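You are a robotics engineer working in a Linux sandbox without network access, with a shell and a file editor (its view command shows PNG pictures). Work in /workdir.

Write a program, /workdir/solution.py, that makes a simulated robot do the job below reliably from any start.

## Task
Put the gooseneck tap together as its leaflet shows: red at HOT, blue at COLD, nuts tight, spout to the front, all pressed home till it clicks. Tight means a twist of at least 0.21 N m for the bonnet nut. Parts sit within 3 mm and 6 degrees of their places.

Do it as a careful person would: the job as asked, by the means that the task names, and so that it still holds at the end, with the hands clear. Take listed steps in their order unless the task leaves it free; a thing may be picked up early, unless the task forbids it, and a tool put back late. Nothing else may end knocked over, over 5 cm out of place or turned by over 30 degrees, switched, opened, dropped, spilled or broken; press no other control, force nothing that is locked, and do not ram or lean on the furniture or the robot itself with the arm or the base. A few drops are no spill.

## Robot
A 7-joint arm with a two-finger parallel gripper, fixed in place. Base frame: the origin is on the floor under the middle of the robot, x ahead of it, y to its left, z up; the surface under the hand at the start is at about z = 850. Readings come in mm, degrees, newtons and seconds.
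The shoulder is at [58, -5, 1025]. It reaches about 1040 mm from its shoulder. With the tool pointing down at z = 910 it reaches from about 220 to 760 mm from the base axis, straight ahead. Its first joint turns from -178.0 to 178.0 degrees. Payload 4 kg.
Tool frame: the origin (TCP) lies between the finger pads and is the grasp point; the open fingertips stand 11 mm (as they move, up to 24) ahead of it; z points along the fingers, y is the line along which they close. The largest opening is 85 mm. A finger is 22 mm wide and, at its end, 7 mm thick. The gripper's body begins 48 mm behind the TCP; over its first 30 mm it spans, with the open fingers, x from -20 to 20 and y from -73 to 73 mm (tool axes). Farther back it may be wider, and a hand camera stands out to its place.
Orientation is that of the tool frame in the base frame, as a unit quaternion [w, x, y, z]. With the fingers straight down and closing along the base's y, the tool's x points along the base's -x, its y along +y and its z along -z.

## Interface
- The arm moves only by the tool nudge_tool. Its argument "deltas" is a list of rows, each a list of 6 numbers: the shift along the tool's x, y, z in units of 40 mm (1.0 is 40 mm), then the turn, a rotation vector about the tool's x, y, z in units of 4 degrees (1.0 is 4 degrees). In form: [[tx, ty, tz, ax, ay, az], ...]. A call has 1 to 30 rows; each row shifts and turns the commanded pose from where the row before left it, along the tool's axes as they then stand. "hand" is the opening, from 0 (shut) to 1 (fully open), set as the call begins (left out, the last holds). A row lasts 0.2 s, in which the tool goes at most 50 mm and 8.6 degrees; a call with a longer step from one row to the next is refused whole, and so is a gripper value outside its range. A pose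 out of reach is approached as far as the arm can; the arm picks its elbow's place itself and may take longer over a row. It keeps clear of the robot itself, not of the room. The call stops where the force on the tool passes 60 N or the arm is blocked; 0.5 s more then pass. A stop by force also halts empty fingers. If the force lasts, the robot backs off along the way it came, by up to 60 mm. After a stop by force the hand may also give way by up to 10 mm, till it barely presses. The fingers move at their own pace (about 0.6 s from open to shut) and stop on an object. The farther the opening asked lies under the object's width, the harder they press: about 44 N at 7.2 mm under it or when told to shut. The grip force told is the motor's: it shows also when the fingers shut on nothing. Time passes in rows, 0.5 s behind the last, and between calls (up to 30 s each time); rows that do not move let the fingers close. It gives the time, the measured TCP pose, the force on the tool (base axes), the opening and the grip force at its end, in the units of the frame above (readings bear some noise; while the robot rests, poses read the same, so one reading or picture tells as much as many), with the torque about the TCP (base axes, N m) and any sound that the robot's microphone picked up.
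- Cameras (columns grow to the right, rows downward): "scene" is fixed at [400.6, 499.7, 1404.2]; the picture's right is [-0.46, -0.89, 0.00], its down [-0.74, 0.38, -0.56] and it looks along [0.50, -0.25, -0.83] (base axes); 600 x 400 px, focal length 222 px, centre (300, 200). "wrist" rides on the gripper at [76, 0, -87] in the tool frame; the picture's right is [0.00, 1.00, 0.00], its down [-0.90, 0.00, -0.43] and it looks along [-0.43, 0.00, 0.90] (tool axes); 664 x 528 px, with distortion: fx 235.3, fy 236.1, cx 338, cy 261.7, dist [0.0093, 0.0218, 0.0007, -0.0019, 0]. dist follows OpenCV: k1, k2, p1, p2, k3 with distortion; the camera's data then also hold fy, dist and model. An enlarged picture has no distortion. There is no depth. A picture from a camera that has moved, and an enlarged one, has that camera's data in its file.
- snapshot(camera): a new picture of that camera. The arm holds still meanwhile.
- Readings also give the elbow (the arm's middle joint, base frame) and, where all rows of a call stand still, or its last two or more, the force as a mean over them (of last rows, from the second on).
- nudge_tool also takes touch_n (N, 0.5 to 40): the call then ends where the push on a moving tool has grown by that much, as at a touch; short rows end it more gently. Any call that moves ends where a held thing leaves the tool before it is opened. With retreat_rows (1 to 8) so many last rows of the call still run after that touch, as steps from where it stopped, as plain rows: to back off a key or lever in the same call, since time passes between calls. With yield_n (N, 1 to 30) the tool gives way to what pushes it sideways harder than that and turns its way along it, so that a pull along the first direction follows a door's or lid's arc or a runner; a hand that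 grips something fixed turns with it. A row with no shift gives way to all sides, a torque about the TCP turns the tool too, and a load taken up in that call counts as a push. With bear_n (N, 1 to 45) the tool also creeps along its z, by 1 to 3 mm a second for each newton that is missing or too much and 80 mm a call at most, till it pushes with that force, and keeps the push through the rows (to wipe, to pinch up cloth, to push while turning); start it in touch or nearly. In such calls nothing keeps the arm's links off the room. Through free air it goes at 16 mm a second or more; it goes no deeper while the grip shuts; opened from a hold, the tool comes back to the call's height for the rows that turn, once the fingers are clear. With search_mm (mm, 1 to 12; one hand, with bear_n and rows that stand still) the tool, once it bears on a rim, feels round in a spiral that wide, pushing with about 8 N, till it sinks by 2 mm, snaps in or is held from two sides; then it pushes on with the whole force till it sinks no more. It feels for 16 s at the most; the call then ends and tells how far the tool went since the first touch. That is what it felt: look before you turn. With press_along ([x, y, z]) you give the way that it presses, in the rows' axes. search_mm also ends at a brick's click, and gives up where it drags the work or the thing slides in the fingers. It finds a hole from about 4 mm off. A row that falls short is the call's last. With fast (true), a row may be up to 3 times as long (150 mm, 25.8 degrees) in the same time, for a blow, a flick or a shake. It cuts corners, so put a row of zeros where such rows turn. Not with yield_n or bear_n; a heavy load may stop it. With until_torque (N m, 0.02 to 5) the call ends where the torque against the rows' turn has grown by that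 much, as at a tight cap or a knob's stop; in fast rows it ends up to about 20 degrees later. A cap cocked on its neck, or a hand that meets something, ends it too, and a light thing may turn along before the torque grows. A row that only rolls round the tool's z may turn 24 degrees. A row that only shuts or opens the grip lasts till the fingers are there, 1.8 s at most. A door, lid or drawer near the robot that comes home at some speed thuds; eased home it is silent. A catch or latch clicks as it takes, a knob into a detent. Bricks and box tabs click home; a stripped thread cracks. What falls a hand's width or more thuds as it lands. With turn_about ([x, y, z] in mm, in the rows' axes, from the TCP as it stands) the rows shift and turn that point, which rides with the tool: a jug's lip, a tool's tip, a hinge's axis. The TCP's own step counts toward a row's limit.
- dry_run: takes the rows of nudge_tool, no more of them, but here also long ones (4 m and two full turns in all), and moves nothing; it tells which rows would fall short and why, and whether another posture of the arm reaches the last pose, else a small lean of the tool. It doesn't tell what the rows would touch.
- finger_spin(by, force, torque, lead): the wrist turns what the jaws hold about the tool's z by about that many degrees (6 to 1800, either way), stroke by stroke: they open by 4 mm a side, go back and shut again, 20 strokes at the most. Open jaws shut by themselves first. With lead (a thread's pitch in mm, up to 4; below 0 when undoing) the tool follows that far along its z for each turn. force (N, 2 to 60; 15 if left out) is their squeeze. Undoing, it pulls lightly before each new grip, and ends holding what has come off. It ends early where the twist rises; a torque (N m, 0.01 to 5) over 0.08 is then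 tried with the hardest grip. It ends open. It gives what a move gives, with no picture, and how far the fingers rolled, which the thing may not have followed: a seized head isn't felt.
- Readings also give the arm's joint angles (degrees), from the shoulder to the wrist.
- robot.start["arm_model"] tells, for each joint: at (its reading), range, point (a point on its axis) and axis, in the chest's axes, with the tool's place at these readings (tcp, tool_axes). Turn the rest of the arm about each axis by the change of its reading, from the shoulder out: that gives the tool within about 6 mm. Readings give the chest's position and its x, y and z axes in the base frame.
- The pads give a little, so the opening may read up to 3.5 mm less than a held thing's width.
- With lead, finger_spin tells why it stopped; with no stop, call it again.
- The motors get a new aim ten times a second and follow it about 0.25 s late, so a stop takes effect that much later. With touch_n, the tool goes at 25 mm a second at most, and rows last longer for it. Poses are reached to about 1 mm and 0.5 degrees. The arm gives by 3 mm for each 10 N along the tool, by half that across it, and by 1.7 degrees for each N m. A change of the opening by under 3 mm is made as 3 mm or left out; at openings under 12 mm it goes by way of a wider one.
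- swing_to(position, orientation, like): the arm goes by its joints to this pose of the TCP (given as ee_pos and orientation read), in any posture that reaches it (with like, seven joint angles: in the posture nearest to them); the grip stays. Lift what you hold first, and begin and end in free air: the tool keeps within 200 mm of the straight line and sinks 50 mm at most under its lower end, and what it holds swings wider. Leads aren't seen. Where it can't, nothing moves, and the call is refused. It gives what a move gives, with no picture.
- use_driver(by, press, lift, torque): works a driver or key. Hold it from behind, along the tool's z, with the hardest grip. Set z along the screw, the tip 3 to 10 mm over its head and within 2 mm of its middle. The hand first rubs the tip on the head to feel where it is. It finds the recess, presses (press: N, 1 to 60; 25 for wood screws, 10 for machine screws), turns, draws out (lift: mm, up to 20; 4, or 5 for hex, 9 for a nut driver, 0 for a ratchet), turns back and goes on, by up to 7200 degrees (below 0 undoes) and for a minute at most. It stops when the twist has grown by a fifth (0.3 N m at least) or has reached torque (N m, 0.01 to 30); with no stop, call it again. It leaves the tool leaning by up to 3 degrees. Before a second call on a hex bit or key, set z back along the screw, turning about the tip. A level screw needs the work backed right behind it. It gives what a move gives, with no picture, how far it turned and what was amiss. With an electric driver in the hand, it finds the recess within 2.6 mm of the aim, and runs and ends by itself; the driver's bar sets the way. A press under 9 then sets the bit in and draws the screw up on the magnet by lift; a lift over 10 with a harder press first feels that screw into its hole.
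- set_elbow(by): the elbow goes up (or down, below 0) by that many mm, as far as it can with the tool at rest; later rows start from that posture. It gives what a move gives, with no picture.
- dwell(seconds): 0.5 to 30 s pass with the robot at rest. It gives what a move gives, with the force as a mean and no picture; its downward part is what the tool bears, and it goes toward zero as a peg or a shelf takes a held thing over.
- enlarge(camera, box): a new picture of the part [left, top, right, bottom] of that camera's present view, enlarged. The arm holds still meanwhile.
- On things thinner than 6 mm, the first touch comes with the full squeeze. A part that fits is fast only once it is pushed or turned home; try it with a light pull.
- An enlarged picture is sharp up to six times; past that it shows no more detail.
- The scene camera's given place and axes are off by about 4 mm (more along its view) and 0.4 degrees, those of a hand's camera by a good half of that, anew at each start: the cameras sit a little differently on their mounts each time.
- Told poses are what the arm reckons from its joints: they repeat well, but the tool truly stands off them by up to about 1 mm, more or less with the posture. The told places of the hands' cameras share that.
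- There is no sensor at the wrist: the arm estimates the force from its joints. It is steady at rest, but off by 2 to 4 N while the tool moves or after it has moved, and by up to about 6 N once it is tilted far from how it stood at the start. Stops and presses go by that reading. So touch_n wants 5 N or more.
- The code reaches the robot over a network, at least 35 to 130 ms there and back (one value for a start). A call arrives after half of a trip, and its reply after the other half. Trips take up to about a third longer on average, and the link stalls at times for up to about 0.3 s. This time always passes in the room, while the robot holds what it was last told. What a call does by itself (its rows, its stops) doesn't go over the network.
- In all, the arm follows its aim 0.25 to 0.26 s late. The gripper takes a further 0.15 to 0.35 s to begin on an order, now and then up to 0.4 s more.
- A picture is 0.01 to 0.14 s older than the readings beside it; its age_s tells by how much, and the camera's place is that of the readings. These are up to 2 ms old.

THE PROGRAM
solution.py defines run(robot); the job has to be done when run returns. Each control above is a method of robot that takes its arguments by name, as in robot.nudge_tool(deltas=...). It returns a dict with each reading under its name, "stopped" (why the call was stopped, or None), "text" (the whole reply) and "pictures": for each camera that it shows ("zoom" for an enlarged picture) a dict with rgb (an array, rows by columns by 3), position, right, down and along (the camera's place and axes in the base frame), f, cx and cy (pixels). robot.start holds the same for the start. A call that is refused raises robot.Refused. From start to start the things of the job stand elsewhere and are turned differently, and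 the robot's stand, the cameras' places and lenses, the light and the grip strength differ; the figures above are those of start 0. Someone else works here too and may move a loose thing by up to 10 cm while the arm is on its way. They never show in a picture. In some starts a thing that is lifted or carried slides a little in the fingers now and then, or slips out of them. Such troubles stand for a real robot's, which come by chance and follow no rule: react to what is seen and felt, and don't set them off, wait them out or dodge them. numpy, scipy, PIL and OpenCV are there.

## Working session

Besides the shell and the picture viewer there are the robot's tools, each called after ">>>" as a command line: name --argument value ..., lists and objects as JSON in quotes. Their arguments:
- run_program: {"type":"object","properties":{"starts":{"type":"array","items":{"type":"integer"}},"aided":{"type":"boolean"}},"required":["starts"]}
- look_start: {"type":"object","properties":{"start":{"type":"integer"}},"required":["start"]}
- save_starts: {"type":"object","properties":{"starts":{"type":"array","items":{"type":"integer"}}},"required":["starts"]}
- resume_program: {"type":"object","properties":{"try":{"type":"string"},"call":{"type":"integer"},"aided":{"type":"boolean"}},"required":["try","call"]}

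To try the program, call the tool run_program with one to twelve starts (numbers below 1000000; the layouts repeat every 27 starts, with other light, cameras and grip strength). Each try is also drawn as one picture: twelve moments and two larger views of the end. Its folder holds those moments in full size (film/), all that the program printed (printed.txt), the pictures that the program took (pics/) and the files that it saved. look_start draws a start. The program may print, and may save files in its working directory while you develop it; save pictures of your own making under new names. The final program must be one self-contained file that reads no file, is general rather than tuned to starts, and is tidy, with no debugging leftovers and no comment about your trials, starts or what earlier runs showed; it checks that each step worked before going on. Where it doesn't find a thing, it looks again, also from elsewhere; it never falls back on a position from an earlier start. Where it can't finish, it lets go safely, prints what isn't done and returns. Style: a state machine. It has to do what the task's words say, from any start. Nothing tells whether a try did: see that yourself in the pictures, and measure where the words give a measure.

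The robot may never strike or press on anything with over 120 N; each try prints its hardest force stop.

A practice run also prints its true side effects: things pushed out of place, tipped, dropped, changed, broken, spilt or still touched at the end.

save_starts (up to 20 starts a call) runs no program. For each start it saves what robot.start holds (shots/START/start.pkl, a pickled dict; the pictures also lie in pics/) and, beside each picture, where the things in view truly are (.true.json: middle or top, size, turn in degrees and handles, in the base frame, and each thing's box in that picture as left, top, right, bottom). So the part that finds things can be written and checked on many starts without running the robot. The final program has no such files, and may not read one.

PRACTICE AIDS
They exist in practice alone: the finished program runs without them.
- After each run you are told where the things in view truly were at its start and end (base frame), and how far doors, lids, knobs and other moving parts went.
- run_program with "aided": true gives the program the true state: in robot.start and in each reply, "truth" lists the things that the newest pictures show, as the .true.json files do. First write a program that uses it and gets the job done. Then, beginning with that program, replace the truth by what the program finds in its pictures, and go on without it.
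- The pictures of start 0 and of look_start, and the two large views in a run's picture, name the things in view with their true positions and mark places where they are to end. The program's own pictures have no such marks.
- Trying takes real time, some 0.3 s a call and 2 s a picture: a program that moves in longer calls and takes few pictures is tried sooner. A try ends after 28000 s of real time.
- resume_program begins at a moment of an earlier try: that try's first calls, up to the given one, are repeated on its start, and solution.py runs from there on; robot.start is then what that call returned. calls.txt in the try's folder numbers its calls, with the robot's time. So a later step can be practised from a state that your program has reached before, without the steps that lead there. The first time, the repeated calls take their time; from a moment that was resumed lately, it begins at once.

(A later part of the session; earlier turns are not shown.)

View /workdir/dev/tune_handle.png

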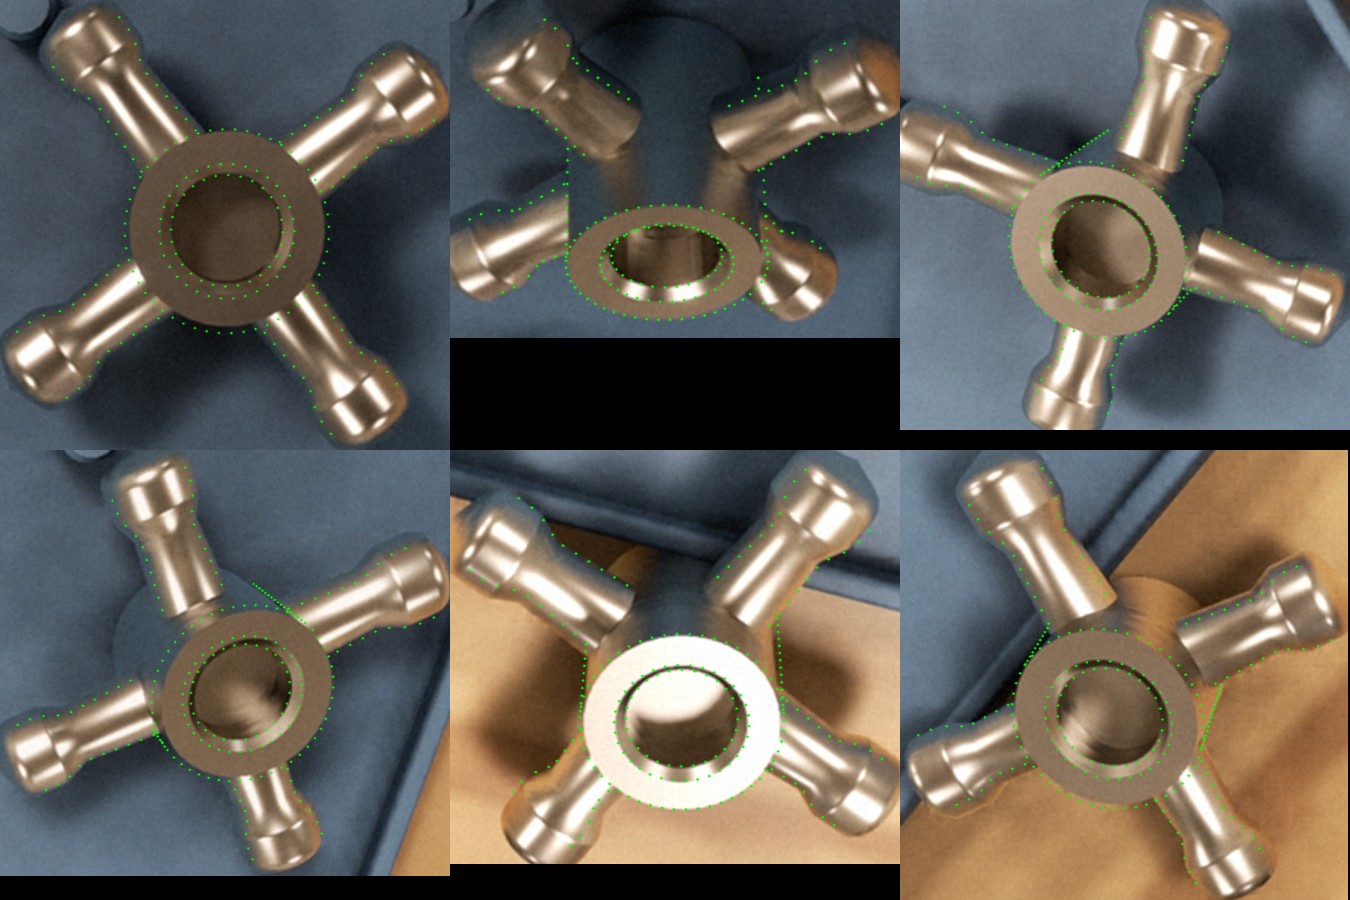

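View /workdir/dev/tune_bell.png

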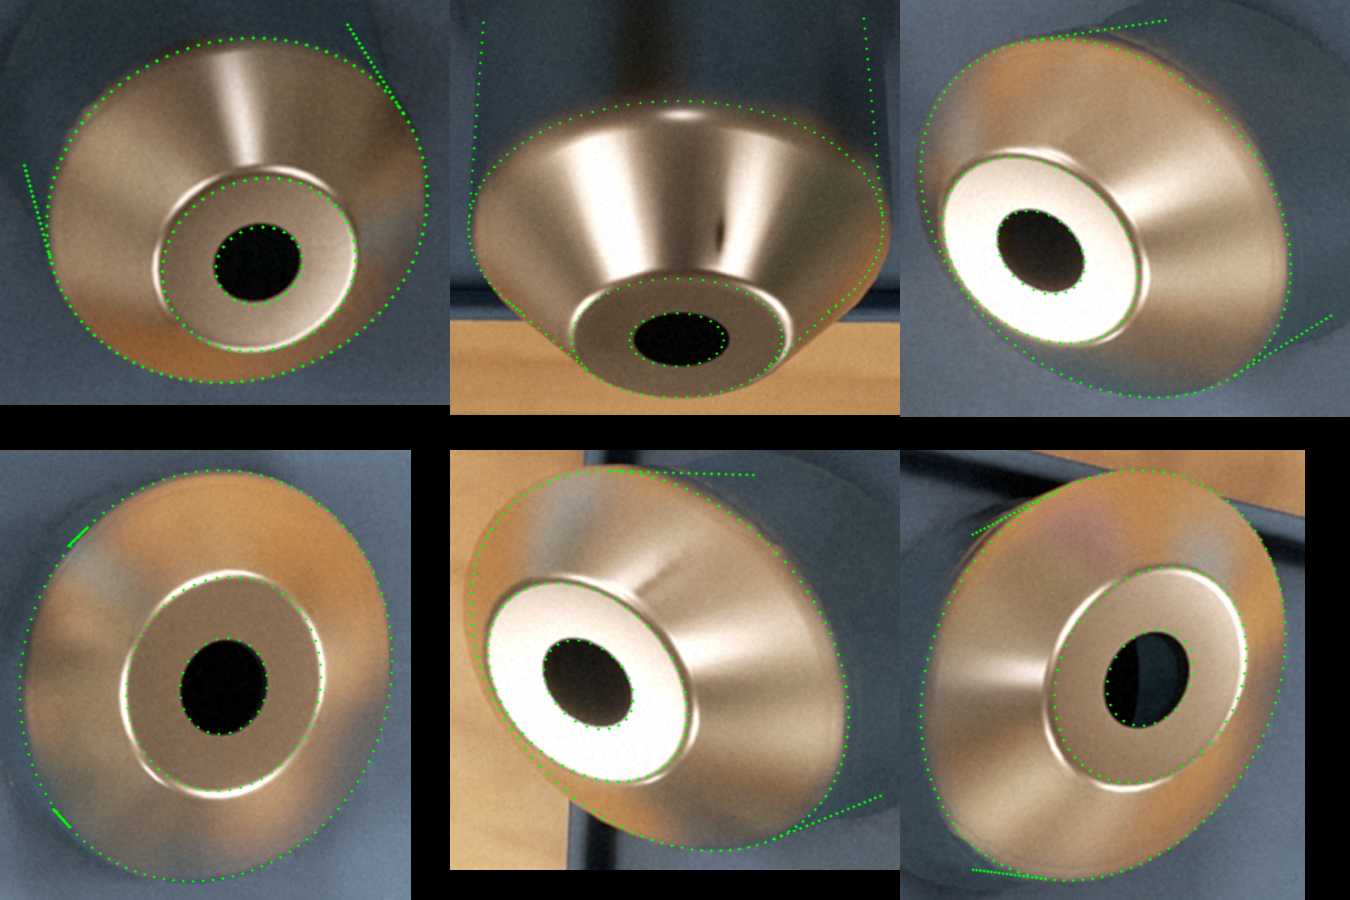

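```bash
cd /workdir && ls -la . src dev && wc -l src/*.py && cat src/a_geometry.py
```

```text
.:
total 84
drwxr-xr-x  9 agent agent  4096 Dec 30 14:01 .
drwxr-xr-x 22 root  root   4096 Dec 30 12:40 ..
drwxr-xr-x  2 agent agent  4096 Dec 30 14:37 __pycache__
drwxr-xr-x  3 agent agent  4096 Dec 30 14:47 dev
drwxr-xr-x  2 agent agent  4096 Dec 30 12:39 pics
drwxr-xr-x 15 agent agent  4096 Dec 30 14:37 runs
drwxr-xr-x 29 agent agent  4096 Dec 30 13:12 shots
-rw-r--r--  1 agent agent 47001 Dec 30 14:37 solution.py
drwxr-xr-x  2 agent agent  4096 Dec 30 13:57 src
drwxr-xr-x  3 agent agent  4096 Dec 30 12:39 start0

dev:
total 13836
drwxr-xr-x 3 agent agent    4096 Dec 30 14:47 .
drwxr-xr-x 9 agent agent    4096 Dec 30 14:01 ..
drwxr-xr-x 2 agent agent    4096 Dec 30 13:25 __pycache__
-rw-r--r-- 1 agent agent    5431 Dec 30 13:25 arm0.py
-rw-r--r-- 1 agent agent    2600 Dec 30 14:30 base.py
-rw-r--r-- 1 agent agent    1116 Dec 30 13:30 cal1.py
-rw-r--r-- 1 agent agent    1843 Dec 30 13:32 cal2.py
-rw-r--r-- 1 agent agent     509 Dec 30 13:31 cal3.py
-rw-r--r-- 1 agent agent     619 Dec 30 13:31 cal4.py
-rw-r--r-- 1 agent agent     911 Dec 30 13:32 cal5.py
-rwxr-xr-x 1 agent agent     258 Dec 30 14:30 lg.sh
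-rw-r--r-- 1 agent agent    3165 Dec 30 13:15 lib.py
-rw-r--r-- 1 agent agent  817513 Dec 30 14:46 m1.png
-rw-r--r-- 1 agent agent 2667843 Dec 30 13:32 m2.png
-rw-r--r-- 1 agent agent 2913136 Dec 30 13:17 m3.png
-rw-r--r-- 1 agent agent 2989706 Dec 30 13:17 m4.png
-rw-r--r-- 1 agent agent    1709 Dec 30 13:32 meas.py
-rw-r--r-- 1 agent agent     592 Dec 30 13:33 meas2.py
-rw-r--r-- 1 agent agent    4537 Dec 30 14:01 mech1.py
-rw-r--r-- 1 agent agent    1652 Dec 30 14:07 mech2.py
-rw-r--r-- 1 agent agent    1596 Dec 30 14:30 mech3.py
-rw-r--r-- 1 agent agent    1116 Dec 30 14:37 mech4.py
-rw-r--r-- 1 agent agent    4197 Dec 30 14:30 mechlib.py
-rwxr-xr-x 1 agent agent     225 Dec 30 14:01 mk.sh
-rw-r--r-- 1 agent agent     693 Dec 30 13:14 mont.py
-rw-r--r-- 1 agent agent     570 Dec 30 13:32 mounts.pkl
-rw-r--r-- 1 agent agent     205 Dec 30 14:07 show.py
-rw-r--r-- 1 agent agent     781 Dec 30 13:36 t1.py
-rw-r--r-- 1 agent agent     464 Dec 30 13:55 t2.py
-rw-r--r-- 1 agent agent     571 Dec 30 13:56 t3.py
-rw-r--r-- 1 agent agent     372 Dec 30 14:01 t4.py
-rw-r--r-- 1 agent agent    2027 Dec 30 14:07 tail.py
-rw-r--r-- 1 agent agent    2970 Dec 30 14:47 tune.py
-rw-r--r-- 1 agent agent 1439188 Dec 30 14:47 tune_bell.png
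-rw-r--r-- 1 agent agent 1670823 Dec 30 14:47 tune_handle.png
-rw-r--r-- 1 agent agent  662185 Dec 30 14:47 tune_rod.png
-rw-r--r-- 1 agent agent  856394 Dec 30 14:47 tune_spout.png
-rw-r--r-- 1 agent agent    3706 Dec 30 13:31 vis0.py

src:
total 64
drwxr-xr-x 2 agent agent 4096 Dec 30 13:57 .
drwxr-xr-x 9 agent agent 4096 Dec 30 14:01 ..
-rw-r--r-- 1 agent agent 8220 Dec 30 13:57 a_geometry.py
-rw-r--r-- 1 agent agent 5550 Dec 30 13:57 b_models.py
-rw-r--r-- 1 agent agent 9809 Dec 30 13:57 c_vision.py
-rw-r--r-- 1 agent agent 5891 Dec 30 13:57 d_arm.py
-rw-r--r-- 1 agent agent 4404 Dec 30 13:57 e_bench.py
-rw-r--r-- 1 agent agent 5787 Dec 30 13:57 f_eye.py
  226 src/a_geometry.py
  111 src/b_models.py
  179 src/c_vision.py
  124 src/d_arm.py
  101 src/e_bench.py
   94 src/f_eye.py
  835 total
"""Assembles the gooseneck tap in the order of its leaflet.

Parts are found by fitting their edges in pictures of the hand camera, carried on paths that are
checked against a model of the bench, and pressed or screwed home by feel. The job itself is the
state machine in class Job. Lengths are in mm, angles in degrees and forces in newtons.
"""
import functools
import itertools

import cv2
import numpy as np
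from scipy.optimize import least_squares
from scipy.spatial import cKDTree
from scipy.spatial.transform import Rotation

# ---------------------------------------------------------------------------------------------
# Geometry
# ---------------------------------------------------------------------------------------------

X_AXIS, Y_AXIS, UP = np.eye(3)


def norm(v):
    return np.linalg.norm(v, axis=-1)


def unit(v):
    v = np.asarray(v, float)
    return v / np.maximum(norm(v), 1e-9)[..., None]


def rot(vector):
    return Rotation.from_rotvec(np.array(vector, float), degrees=True).as_matrix()


def rotvec(R):
    return Rotation.from_matrix(R).as_rotvec(degrees=True)


def wrap(angle, period=360):
    return (angle + period / 2) % period - period / 2


def heading(v):
    return np.degrees(np.arctan2(v[1], v[0]))


def level(angle):
    """The horizontal unit vector(s) at that heading."""
    a = np.radians(angle)
    return np.stack([np.cos(a), np.sin(a), 0 * a], -1)


def angle_between(a, b):
    return np.degrees(np.arccos(np.clip(unit(a) @ unit(b), -1, 1)))


def rotation_onto(a, b):
    """The least rotation that takes direction a to direction b."""
    axis = np.cross(a, b)
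    return rot(unit(axis if norm(axis) > 1e-9 else X_AXIS) * angle_between(a, b))


def pointing_down(yaw, pitch=0):
    """Tool axes with the fingers down, then pitched toward the heading `yaw`."""
    return rot(UP * yaw) @ rot(-Y_AXIS * pitch) @ np.diag([-1., 1., -1.])


def disc(radius, step):
    """A horizontal grid of shifts within a radius."""
    ticks = np.arange(-int(radius / step), int(radius / step) + 1) * step
    grid = np.array([(x, y, 0.) for x in ticks for y in ticks])
    return grid[norm(grid) <= radius + 1e-6]


class Pose:
    def __init__(self, p=(0, 0, 0), R=np.eye(3)):
        self.p, self.R = np.array(p, float), R

    def __matmul__(self, other):
        if isinstance(other, Pose):
            return Pose(self.p + self.R @ other.p, self.R @ other.R)
        return np.asarray(other) @ self.R.T + self.p

    def local(self, points):
        return (points - self.p) @ self.R

    def inverse(self):
        return Pose(-self.p @ self.R, self.R.T)

    def shifted(self, v):
        return Pose(self.p + v, self.R)

    def turned(self, R, about=None):
        about = self.p if about is None else about
        return Pose(about + R @ (self.p - about), R @ self.R)

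    @property
    def axis(self):
        return self.R[:, 2]

    @property
    def yaw(self):
        return heading(self.R[:, 1]) - 90

    @property
    def tilt(self):
        return angle_between(self.axis, UP)


def spun(angle, p=(0, 0, 0)):
    return Pose(p, rot(UP * angle))


def polyline(corners, spacing=1.5):
    """Points along straight edges, with their tangents."""
    points, tangents = [], []
    for a, b in zip(np.array(corners[:-1], float), np.array(corners[1:], float)):
        n = max(1, int(norm(b - a) / spacing))
        points.append(a + (b - a) * ((np.arange(n) + .5) / n)[:, None])
        tangents.append(np.tile(unit(b - a), (n, 1)))
    return np.vstack(points), np.vstack(tangents)


def joined(curves):
    curves = list(curves) + [(np.zeros((0, 3)), np.zeros((0, 3)))]
    return np.vstack([c[0] for c in curves]), np.vstack([c[1] for c in curves])


class Box:
    """A box that hides and obstructs, but has no edges to be matched."""

    def __init__(self, xs, ys, zs, frame=Pose()):
        spans = np.sort(np.array([xs, ys, zs], float))
        self.half = (spans[:, 1] - spans[:, 0]) / 2
        self.frame = frame @ Pose(spans.mean(1))
        self.corners = self.frame @ (np.array(list(itertools.product((-1, 1), repeat=3))) * self.half)
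        self.paint = None

    def contains(self, points):
        return (np.abs(self.frame.local(points)) < self.half).all(-1)

    def edges(self, eye):
        return []

    def surface(self, spacing):
        ticks = [np.linspace(-h, h, int(2 * h / spacing / 1.5) + 2) for h in self.half]
        grid = np.stack(np.meshgrid(*ticks), -1).reshape(-1, 3)
        return self.frame @ grid[(np.abs(grid) > self.half - 1e-6).any(1)]


class Turned:
    """A solid of revolution, or a prism of `sides` flats, given by its (radius, height) profile.

    The profile runs up the outside and on into the bore. `rims` are the indices of its corners
    that show as edges."""
    CELL = 0.1

    def __init__(self, profile, rims=(), at=(0, 0, 0), axis=UP, sides=0, paint=None):
        self.profile = np.array(profile, float)
        self.frame = Pose(at, rotation_onto(UP, unit(axis)))
        self.sides, self.paint = sides, paint
        self.foot = self.profile[:, 1].min() - 1
        outline = [(-1, profile[0][1])] + list(profile) + [(-1, profile[-1][1])]
        outline = np.round((np.array(outline) - (0, self.foot)) / self.CELL).astype(np.int32)
        section = cv2.fillPoly(np.zeros(outline.max(0)[::-1] + 10, np.uint8), [outline], 1)
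        self.section = cv2.erode(section, np.ones((5, 5), np.uint8)) > 0
        self.creases = [self.ring(*profile[i]) for i in rims]
        if sides:
            (r, low), (_, high) = profile[0], profile[1]
            self.creases += [polyline([c + UP * low, c + UP * high]) for c in self.polygon(r)[1:]]

    def polygon(self, r):
        return level((np.arange(self.sides + 1) + .5) * 360 / self.sides) * r / np.cos(np.pi / self.sides)

    def ring(self, r, h, spacing=1.2):
        if self.sides:
            return polyline(self.polygon(r) + UP * h, spacing)
        angles = np.linspace(0, 360, max(8, int(2 * np.pi * r / spacing)), endpoint=False)
        return level(angles) * r + UP * h, level(angles + 90)

    def contains(self, points):
        q = self.frame.local(points)
        if self.sides:
            r = (q @ level(np.arange(self.sides) * 360 / self.sides).T).max(-1)
        else:
            r = np.hypot(q[..., 0], q[..., 1])
        rows, columns = self.section.shape
        return self.section[np.clip((q[..., 2] - self.foot) / self.CELL, 0, rows - 1).astype(int),
                            np.minimum(r / self.CELL, columns - 1).astype(int)]

    def edges(self, eye):
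        """Creases, and the outlines of the walls as they are seen from `eye`."""
        curves, eye = list(self.creases), self.frame.local(eye)
        for (r0, h0), (r1, h1) in zip(self.profile[:-1], self.profile[1:]):
            if h1 - h0 < 3 or self.sides:
                continue
            cosine = (r0 + (r1 - r0) / (h1 - h0) * (eye[2] - h0)) / max(norm(eye[:2]), 1e-6)
            if abs(cosine) < 0.97:
                for side in (-1, 1):
                    out = level(heading(eye) + side * np.degrees(np.arccos(cosine)))
                    curves.append(polyline([out * r0 + UP * h0, out * r1 + UP * h1]))
        return [(self.frame @ p, t @ self.frame.R.T) for p, t in curves]

    def surface(self, spacing):
        rings = [self.ring(r, h, spacing)[0] for r, h in self.profile]
        for a, b in zip(self.profile[:-1], self.profile[1:]):
            steps = np.linspace(a, b, int(norm(b - a) / spacing) + 2)[1:-1]
            rings += [self.ring(r, h, spacing)[0] for r, h in steps]
        return self.frame @ np.vstack(rings)


class Shape:
    """A rigid thing made of solids, with further edges given as lines."""

    def __init__(self, solids, lines=(), spacing=4):
        self.solids, self.lines = solids, list(lines)
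        self.surface = np.vstack([s.surface(spacing) for s in solids])
        self.middle = (self.surface.min(0) + self.surface.max(0)) / 2
        self.radius = norm(self.surface - self.middle).max()

    def contains(self, points):
        return np.any([s.contains(points) for s in self.solids], 0)

    def edges(self, eye):
        return joined(self.lines + [c for s in self.solids for c in s.edges(eye)])
```

```bash
cd /workdir && cat src/b_models.py src/c_vision.py
```

```text
# ---------------------------------------------------------------------------------------------
# The parts of the tap, and the hand. A part's z axis points up when it is assembled. The tap
# body's x runs from HOT to COLD, and its front is toward -y.
# ---------------------------------------------------------------------------------------------

SEAT_SPACING = 51
GUIDE_OFFSET = 20.5
TABLE_HEIGHT = 850
TRAY_FLOOR, TRAY_RIM = 5, 8


def body_shape():
    seat = [(15, 40), (15, 58), (12.4, 58), (12.4, 70), (9.7, 70), (9.7, 42)]
    solids = [Turned(seat, (3, 4), at=(side * SEAT_SPACING, 0, 0)) for side in (-1, 1)]
    solids += [Turned([(14, 40), (14, 64), (9.4, 64), (8.4, 63), (8.4, 42)], (1, 3)),
               Turned([(5.9, 40), (5.9, 66), (3.9, 66), (2.7, 65), (2.7, 42)], (1, 3), at=(0, GUIDE_OFFSET, 0)),
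               Box((-95, 95), (-45, 45), (0, 27.5)), Box((-70, 60), (-25, 25), (27.5, 39))]
    plate = [polyline([(-64, y, 40), (50, y, 40)], 3) for y in (-26, 26)] + [polyline([(-78, -12, 40), (-78, 12, 40)], 3)]
    block = polyline([(-95, -45, 28), (95, -45, 28), (95, 45, 28), (-95, 45, 28), (-95, -45, 28)], 6)
    return Shape(solids, plate + [block])


def cartridge_shape(colour):
    lugs = [Turned([(2, 8.5), (2, 12)], (1,), at=(0, 0, 27), axis=side * Y_AXIS, sides=4, paint=colour)
            for side in (-1, 1)]
    return Shape([Turned([(8, 0), (9, 1), (9, 30)], (2,), paint=colour),
                  Turned([(3.9, 30), (3.9, 60.8), (2.9, 62)], (1, 2), paint="metal")] + lugs)


def handle_shape():
    arm = [(3.6, 9), (3.2, 18.5), (4.7, 21.5), (4.7, 25.5), (2.5, 27.6)]
    hub = Turned([(10, 0), (10, 24), (6.6, 24), (5.5, 23), (5.5, 18)], (1, 3), paint="metal")
    return Shape([hub] + [Turned(arm, at=(0, 0, 12), axis=level(a), paint="metal") for a in (0., 90., 180., 270.)])


def spout_shape():
    bend = [np.array([0, -34 + 34 * np.cos(a), 99 + 34 * np.sin(a)]) for a in np.linspace(0, np.pi, 10)]
    solids = [Turned([(8, 0), (8, 22), (13, 22), (13, 27), (9, 30), (7, 30), (7, 99)], (3, 4)),
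              Turned([(9, 77), (9, 89), (7, 90), (7, 99)], (0, 1), at=(0, -68, 0))]
    return Shape(solids + [Turned([(7, 0), (7, norm(b - a))], at=a, axis=b - a, paint="metal")
                           for a, b in zip(bend[:-1], bend[1:])])


def button_shape(colour):
    return Shape([Turned([(4.3, 0), (5, .7), (5, 5), (9, 5), (9, 13.5), (7.5, 15)], (1, 3, 4, 5), paint=colour)])


def leaflet_shape():
    """A board on a stand. It faces -x, and its origin is the middle of its foot."""
    board = Pose((0, 0, 0), rot(Y_AXIS * 30))
    outline = [board @ corner for corner in ((0, -210, 0), (0, -210, 305), (0, 210, 305), (0, 210, 0), (0, -210, 0))]
    return Shape([Box((0.5, 4), (-210, 210), (0, 305), board)], [polyline(outline, 10)], spacing=10)


BODY = body_shape()
NUT = Shape([Turned([(15, 0), (15, 10.5)], (0, 1), sides=6),
             Turned([(14.5, 10.5), (14.5, 14), (4.8, 14), (4.8, 10.6)], (1, 2), paint="metal")])
BELL = Shape([Turned([(23, 0), (21.5, 3), (21.5, 30), (10.5, 45), (4.7, 45), (4.7, 40)], (2, 3, 4), paint="metal")])
ROD = Shape([Turned([(2.2, 0), (2.2, 60), (7, 63), (7, 76), (5, 78)], (3, 4), paint="metal")])
HANDLE, SPOUT = handle_shape(), spout_shape()
LEAFLET = leaflet_shape()

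MOUNT = Pose((76, 0, -86.5), np.array([[0, 1, 0], [-.90032, 0, -.43523], [-.43523, 0, .90032]]).T)
FULL_OPENING = 85
PAD_HALF_WIDTH = 11


def fingertip(opening):
    """How far the fingertips stand ahead of the TCP; they move on an arc."""
    return np.sqrt(57.5 ** 2 - (opening / 2 - 5.7) ** 2) - 33


class Hand:
    """The gripper, its camera and the wrist as boxes in the tool frame."""

    def __init__(self, opening):
        w, tip = opening / 2, fingertip(opening)
        self.solids = [Box((-20, 20), (-38, 38), (-80, -48)), Box((-38, 38), (-38, 38), (-140, -76)),
                       Box((-58, -30), (-17, 17), (-135, -98)), Box((-47, 47), (-47, 47), (-355, -136)),
                       Box((-22, 22), (-22, 22), (-25, 1), MOUNT),
                       Box((30, 85), (-12, 12), (-135, -98)), Box((40, 100), (-47, 47), (-185, -140))]
        for s in (-1, 1):
            self.solids += [Box((-11, 11), (s * w, s * (w + 7.5)), (tip - 38, tip)),
                            Box((-8, 8), (s * w, s * (w + 16)), (tip - 38, tip - 7)),
                            Box((-14, 14), (s * w, s * (w + 24)), (tip - 55, tip - 32)),
                            Box((-20, 20), (s * w, s * min(w + 34, 73)), (-80, tip - 44)),
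                            Box((-14, 14), (s * 30, s * 70), (-92, tip - 64))]
        self.corners = np.vstack([b.corners for b in self.solids])
        self.axes = np.hstack([b.frame.R for b in self.solids])
        self.centres = np.hstack([b.frame.p @ b.frame.R for b in self.solids])
        self.halves = np.hstack([b.half for b in self.solids])
        self.middle, self.radius = np.zeros(3), 120

    def contains(self, points):
        return np.any([b.contains(points) for b in self.solids], 0)

    def distance(self, points):
        """The least distance of these points from the hand; below zero inside of it."""
        if not len(points):
            return np.inf
        beyond = (np.abs(points @ self.axes - self.centres) - self.halves).reshape(-1, 3)
        worst = np.maximum(np.maximum(beyond[:, 0], beyond[:, 1]), beyond[:, 2])
        least = worst.min()
        return least if least <= 0 else norm(np.maximum(beyond[worst <= least * 1.74], 0)).min()


@functools.lru_cache(None)
def hand_at(opening):
    return Hand(opening)


# ---------------------------------------------------------------------------------------------
# Vision: edges of a shape are matched with edges in pictures
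# ---------------------------------------------------------------------------------------------

def told_pose(picture):
    axes = np.array([picture["right"], picture["down"], picture["along"]]).T
    return Pose(picture["position"], Rotation.from_matrix(axes).as_matrix())


class View:
    """An undistorted picture, with the pose of its camera and of the tool when it was taken."""

    def __init__(self, picture, camera, tool, opening):
        self.rgb, self.f = picture["rgb"], picture["f"]
        self.centre = np.array([picture["cx"], picture["cy"]])
        self.size = np.array(self.rgb.shape[1::-1])
        self.camera, self.tool, self.hand = camera, tool, hand_at(round(opening))
        self.image = np.sqrt(self.rgb.astype(np.float32) * 255)
        self.smooth = cv2.GaussianBlur(self.image, (0, 0), 1.0)
        self.fields = {}

    def project(self, points):
        q = self.camera.local(points)
        return self.centre + self.f * q[..., :2] / np.maximum(q[..., 2:], 1)

    def on_level(self, pixels, z):
        """Where the rays through these pixels meet the height z."""
        flat = (np.asarray(pixels, float) - self.centre) / self.f
        rays = np.concatenate([flat, np.ones_like(flat[..., :1])], -1) @ self.camera.R.T
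        return self.camera.p + rays * (z - self.camera.p[2]) / np.minimum(rays[..., 2:], -1e-3)

    def inside(self, pixels, margin=4):
        return ((pixels > margin) & (pixels < self.size - 1 - margin)).all(-1)

    def pixels_per_mm(self, point):
        return self.f / max(self.camera.local(point)[2], 1)

    @staticmethod
    def sample(image, pixels):
        flat = pixels.reshape(-1, 2).astype(np.float32)
        padded = np.pad(flat, ((0, -len(flat) % 1024), (0, 0))).reshape(-1, 1024, 2)
        values = cv2.remap(image, padded, None, cv2.INTER_LINEAR, borderMode=cv2.BORDER_REPLICATE)
        return values.reshape(padded.size // 2, -1)[:len(flat)].reshape(pixels.shape[:-1] + image.shape[2:])

    def field(self, blur):
        """The doubled direction of the edges at each pixel, near unit length on a clear edge."""
        blur = 2 ** (round(2 * np.log2(max(blur, 0.7))) / 2)
        if blur not in self.fields:
            image = cv2.GaussianBlur(self.image, (0, 0), blur)
            gx, gy = (cv2.Sobel(image, cv2.CV_32F, *d) * (blur + 0.7) / 8 for d in ((1, 0), (0, 1)))
            xx, yy, xy = (gx * gx).sum(2), (gy * gy).sum(2), (gx * gy).sum(2)
            self.fields[blur] = (np.dstack([xx - yy, 2 * xy]) / (xx + yy + 60)[..., None]).astype(np.float32)
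        return self.fields[blur]

    def paints(self):
        """For each paint, how much each pixel looks like it, from 0 to 1."""
        r, g, b = np.log(cv2.GaussianBlur(self.rgb.astype(np.float32), (0, 0), 1.0) + 8).transpose(2, 0, 1)
        return {"red": np.clip((r - g - 0.65 - np.maximum(g - b - 0.3, 0)) / 0.3, 0, 1),
                "blue": np.clip((b - g - 0.33) / 0.15, 0, 1),
                "metal": np.clip((r - b + 0.1) / 0.15, 0, 1)}

    def directions(self, points, tangents):
        pixels = self.project(points)
        return pixels, unit(self.project(points + 0.1 * tangents) - pixels)

    def shows(self, points, things):
        """Which points lie in the picture, hidden neither by the hand nor by one of `things`."""
        seen = self.inside(self.project(points))
        rays = unit(self.camera.p - points)
        steps = np.r_[np.arange(0.8, 12, 1.2), np.arange(12, 50, 2.5), np.arange(50, 150, 5)]
        samples = points[:, None] + rays[:, None] * steps[:, None]
        for shape, pose in list(things) + [(self.hand, self.tool)]:
            near = seen[:, None] & (norm(samples - pose @ shape.middle) < shape.radius + 1)
            near &= steps < norm(self.camera.p - points)[:, None] - 30
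            if near.any():
                seen[np.nonzero(near)[0][shape.contains(pose.local(samples[near]))]] = False
        return seen

    def visible_edges(self, shape, pose, others=()):
        """Points and tangents, in the shape's own frame, of the edges that this view shows."""
        points, tangents = shape.edges(pose.local(self.camera.p))
        seen = self.shows(pose @ points, [(shape, pose), *others])
        return points[seen], tangents[seen]

    def agreement(self, points, tangents, shifts, blur):
        """For each shift of these edges: their summed support in the picture, and their number."""
        along = self.directions(points + shifts.mean(0), tangents)[1]
        pixels = self.project(points + shifts[:, None])
        found = self.sample(self.field(blur * self.pixels_per_mm(points.mean(0) + shifts.mean(0))), pixels)
        support = found[..., 0] * (along[:, 1] ** 2 - along[:, 0] ** 2) - found[..., 1] * 2 * along.prod(1)
        inside = self.inside(pixels)
        return (support * inside).sum(1), inside.sum(1)

    def nearest_edges(self, points, tangents, reach):
        """Searches across each edge; gives the pixels found, the normals and the edges' weights."""
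        pixels, along = self.directions(points, tangents)
        normals = np.c_[-along[:, 1], along[:, 0]]
        steps = np.arange(-reach - 1.5, reach + 1.6, 0.5)
        across = pixels[:, None] + steps[:, None] * normals[:, None]
        profile = sum(self.sample(self.smooth, across + d * along[:, None]) for d in (-1.5, 0, 1.5)) / 3
        slope, steps = norm(profile[:, 2:] - profile[:, :-2]), steps[2:-2]
        before, here, after = slope[:, :-2], slope[:, 1:-1], slope[:, 2:]
        merit = np.where((here >= before) & (here > after), np.sqrt(here) / (1 + (steps / reach) ** 2), 0)
        best = np.arange(len(points)), merit.argmax(1)
        bend = np.minimum(before[best] - 2 * here[best] + after[best], -1e-6)
        offset = steps[best[1]] + np.clip(0.25 * (before[best] - after[best]) / bend, -0.5, 0.5)
        weight = np.clip((here[best] - 2) / 6, 0, 1) * (merit[best] > 0) * self.inside(pixels)
        return pixels + offset[:, None] * normals, normals, weight


def match(shape, pose, views, shifts, blur, others=(), limit=None):
    """How well the shape fits the views at each shift: about 0 by chance, toward 1 where it is."""
    total, count = np.zeros(len(shifts)), np.zeros(len(shifts))
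    for view in views:
        points, tangents = view.visible_edges(shape, pose, others)
        stride = len(points) // limit + 1 if limit else 1
        if len(points):
            support, number = view.agreement(pose @ points[::stride], tangents[::stride] @ pose.R.T, shifts, blur)
            total, count = total + support, count + number
    return total / np.maximum(count, max(0.6 * count.max(), 15))


def quality(shape, pose, views, others=()):
    return match(shape, pose, views, np.zeros((1, 3)), 0.2, others)[0]


def paint_share(shape, pose, views, others=()):
    """The share of the shape's painted faces that has the expected colour in the views."""
    values = []
    for view in views:
        for paint in {s.paint for s in shape.solids} - {None}:
            points = pose @ np.vstack([s.surface(3) for s in shape.solids if s.paint == paint])
            points = points[view.shows(points, [(shape, pose), *others])]
            if len(points):
                values.append(view.sample(view.paints[paint], view.project(points)))
    return np.concatenate(values).mean() if values else 0.


def refine(shape, pose, views, spread, others=(), reaches=(1.5, 1, 0.6, 0.4), expected=None):
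    """Fits the pose to the edges near it. `spread` tells how far it may be from the `expected`
    pose: three lengths along and three angles about that pose's own axes."""
    expected = expected or pose
    prior = np.kron(np.eye(2), expected.R.T) / np.array(spread, float)[:, None]
    for reach in reaches:
        rows, errors = [], []
        for view in views:
            points, tangents = view.visible_edges(shape, pose, others)
            if len(points) < 5:
                continue
            points, scale = pose @ points, view.pixels_per_mm(pose @ shape.middle)
            found, normals, weight = view.nearest_edges(points, tangents @ pose.R.T, max(reach * scale, 1.5))
            pixels = view.project(points)
            slopes = np.stack([((view.project(points + 0.01 * e) - pixels) * normals).sum(1) for e in np.eye(3)], 1)
            slopes *= 100 / scale
            weight = np.sqrt(weight * min(1, 40 / len(points))) / np.hypot(0.1, 0.5 / scale)
            rows.append(np.c_[slopes, np.radians(np.cross(points - pose.p, slopes)), weight])
            errors.append(((found - pixels) * normals).sum(1) / scale)
        if not rows:
            break
        rows, errors, step = np.vstack(rows), np.concatenate(errors), np.zeros(6)
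        away = prior @ np.r_[expected.p - pose.p, rotvec(expected.R @ pose.R.T)]
        for width in (0.7 * reach, 0.4 * reach, 0.3 * reach, 0.3 * reach):
            weight = rows[:, 6] / np.hypot(1, (errors - rows[:, :6] @ step) / width)
            step = np.linalg.lstsq(np.vstack([rows[:, :6] * weight[:, None], prior]),
                                   np.r_[errors * weight, away], rcond=None)[0]
        pose = pose.turned(rot(step[3:])).shifted(step[:3])
    return pose


def search(shape, guesses, views, radius, step, others=(), keep=1):
    """The best horizontal shifts of the guessed poses within a radius, as (score, pose)."""
    shifts, found = disc(radius, step), []
    for guess in guesses:
        scores = match(shape, guess, views, shifts, 0.45 * step, others, limit=150)
        found.append((scores.max(), guess.shifted(shifts[scores.argmax()])))
    return sorted(found, key=lambda f: -f[0])[:keep]
```

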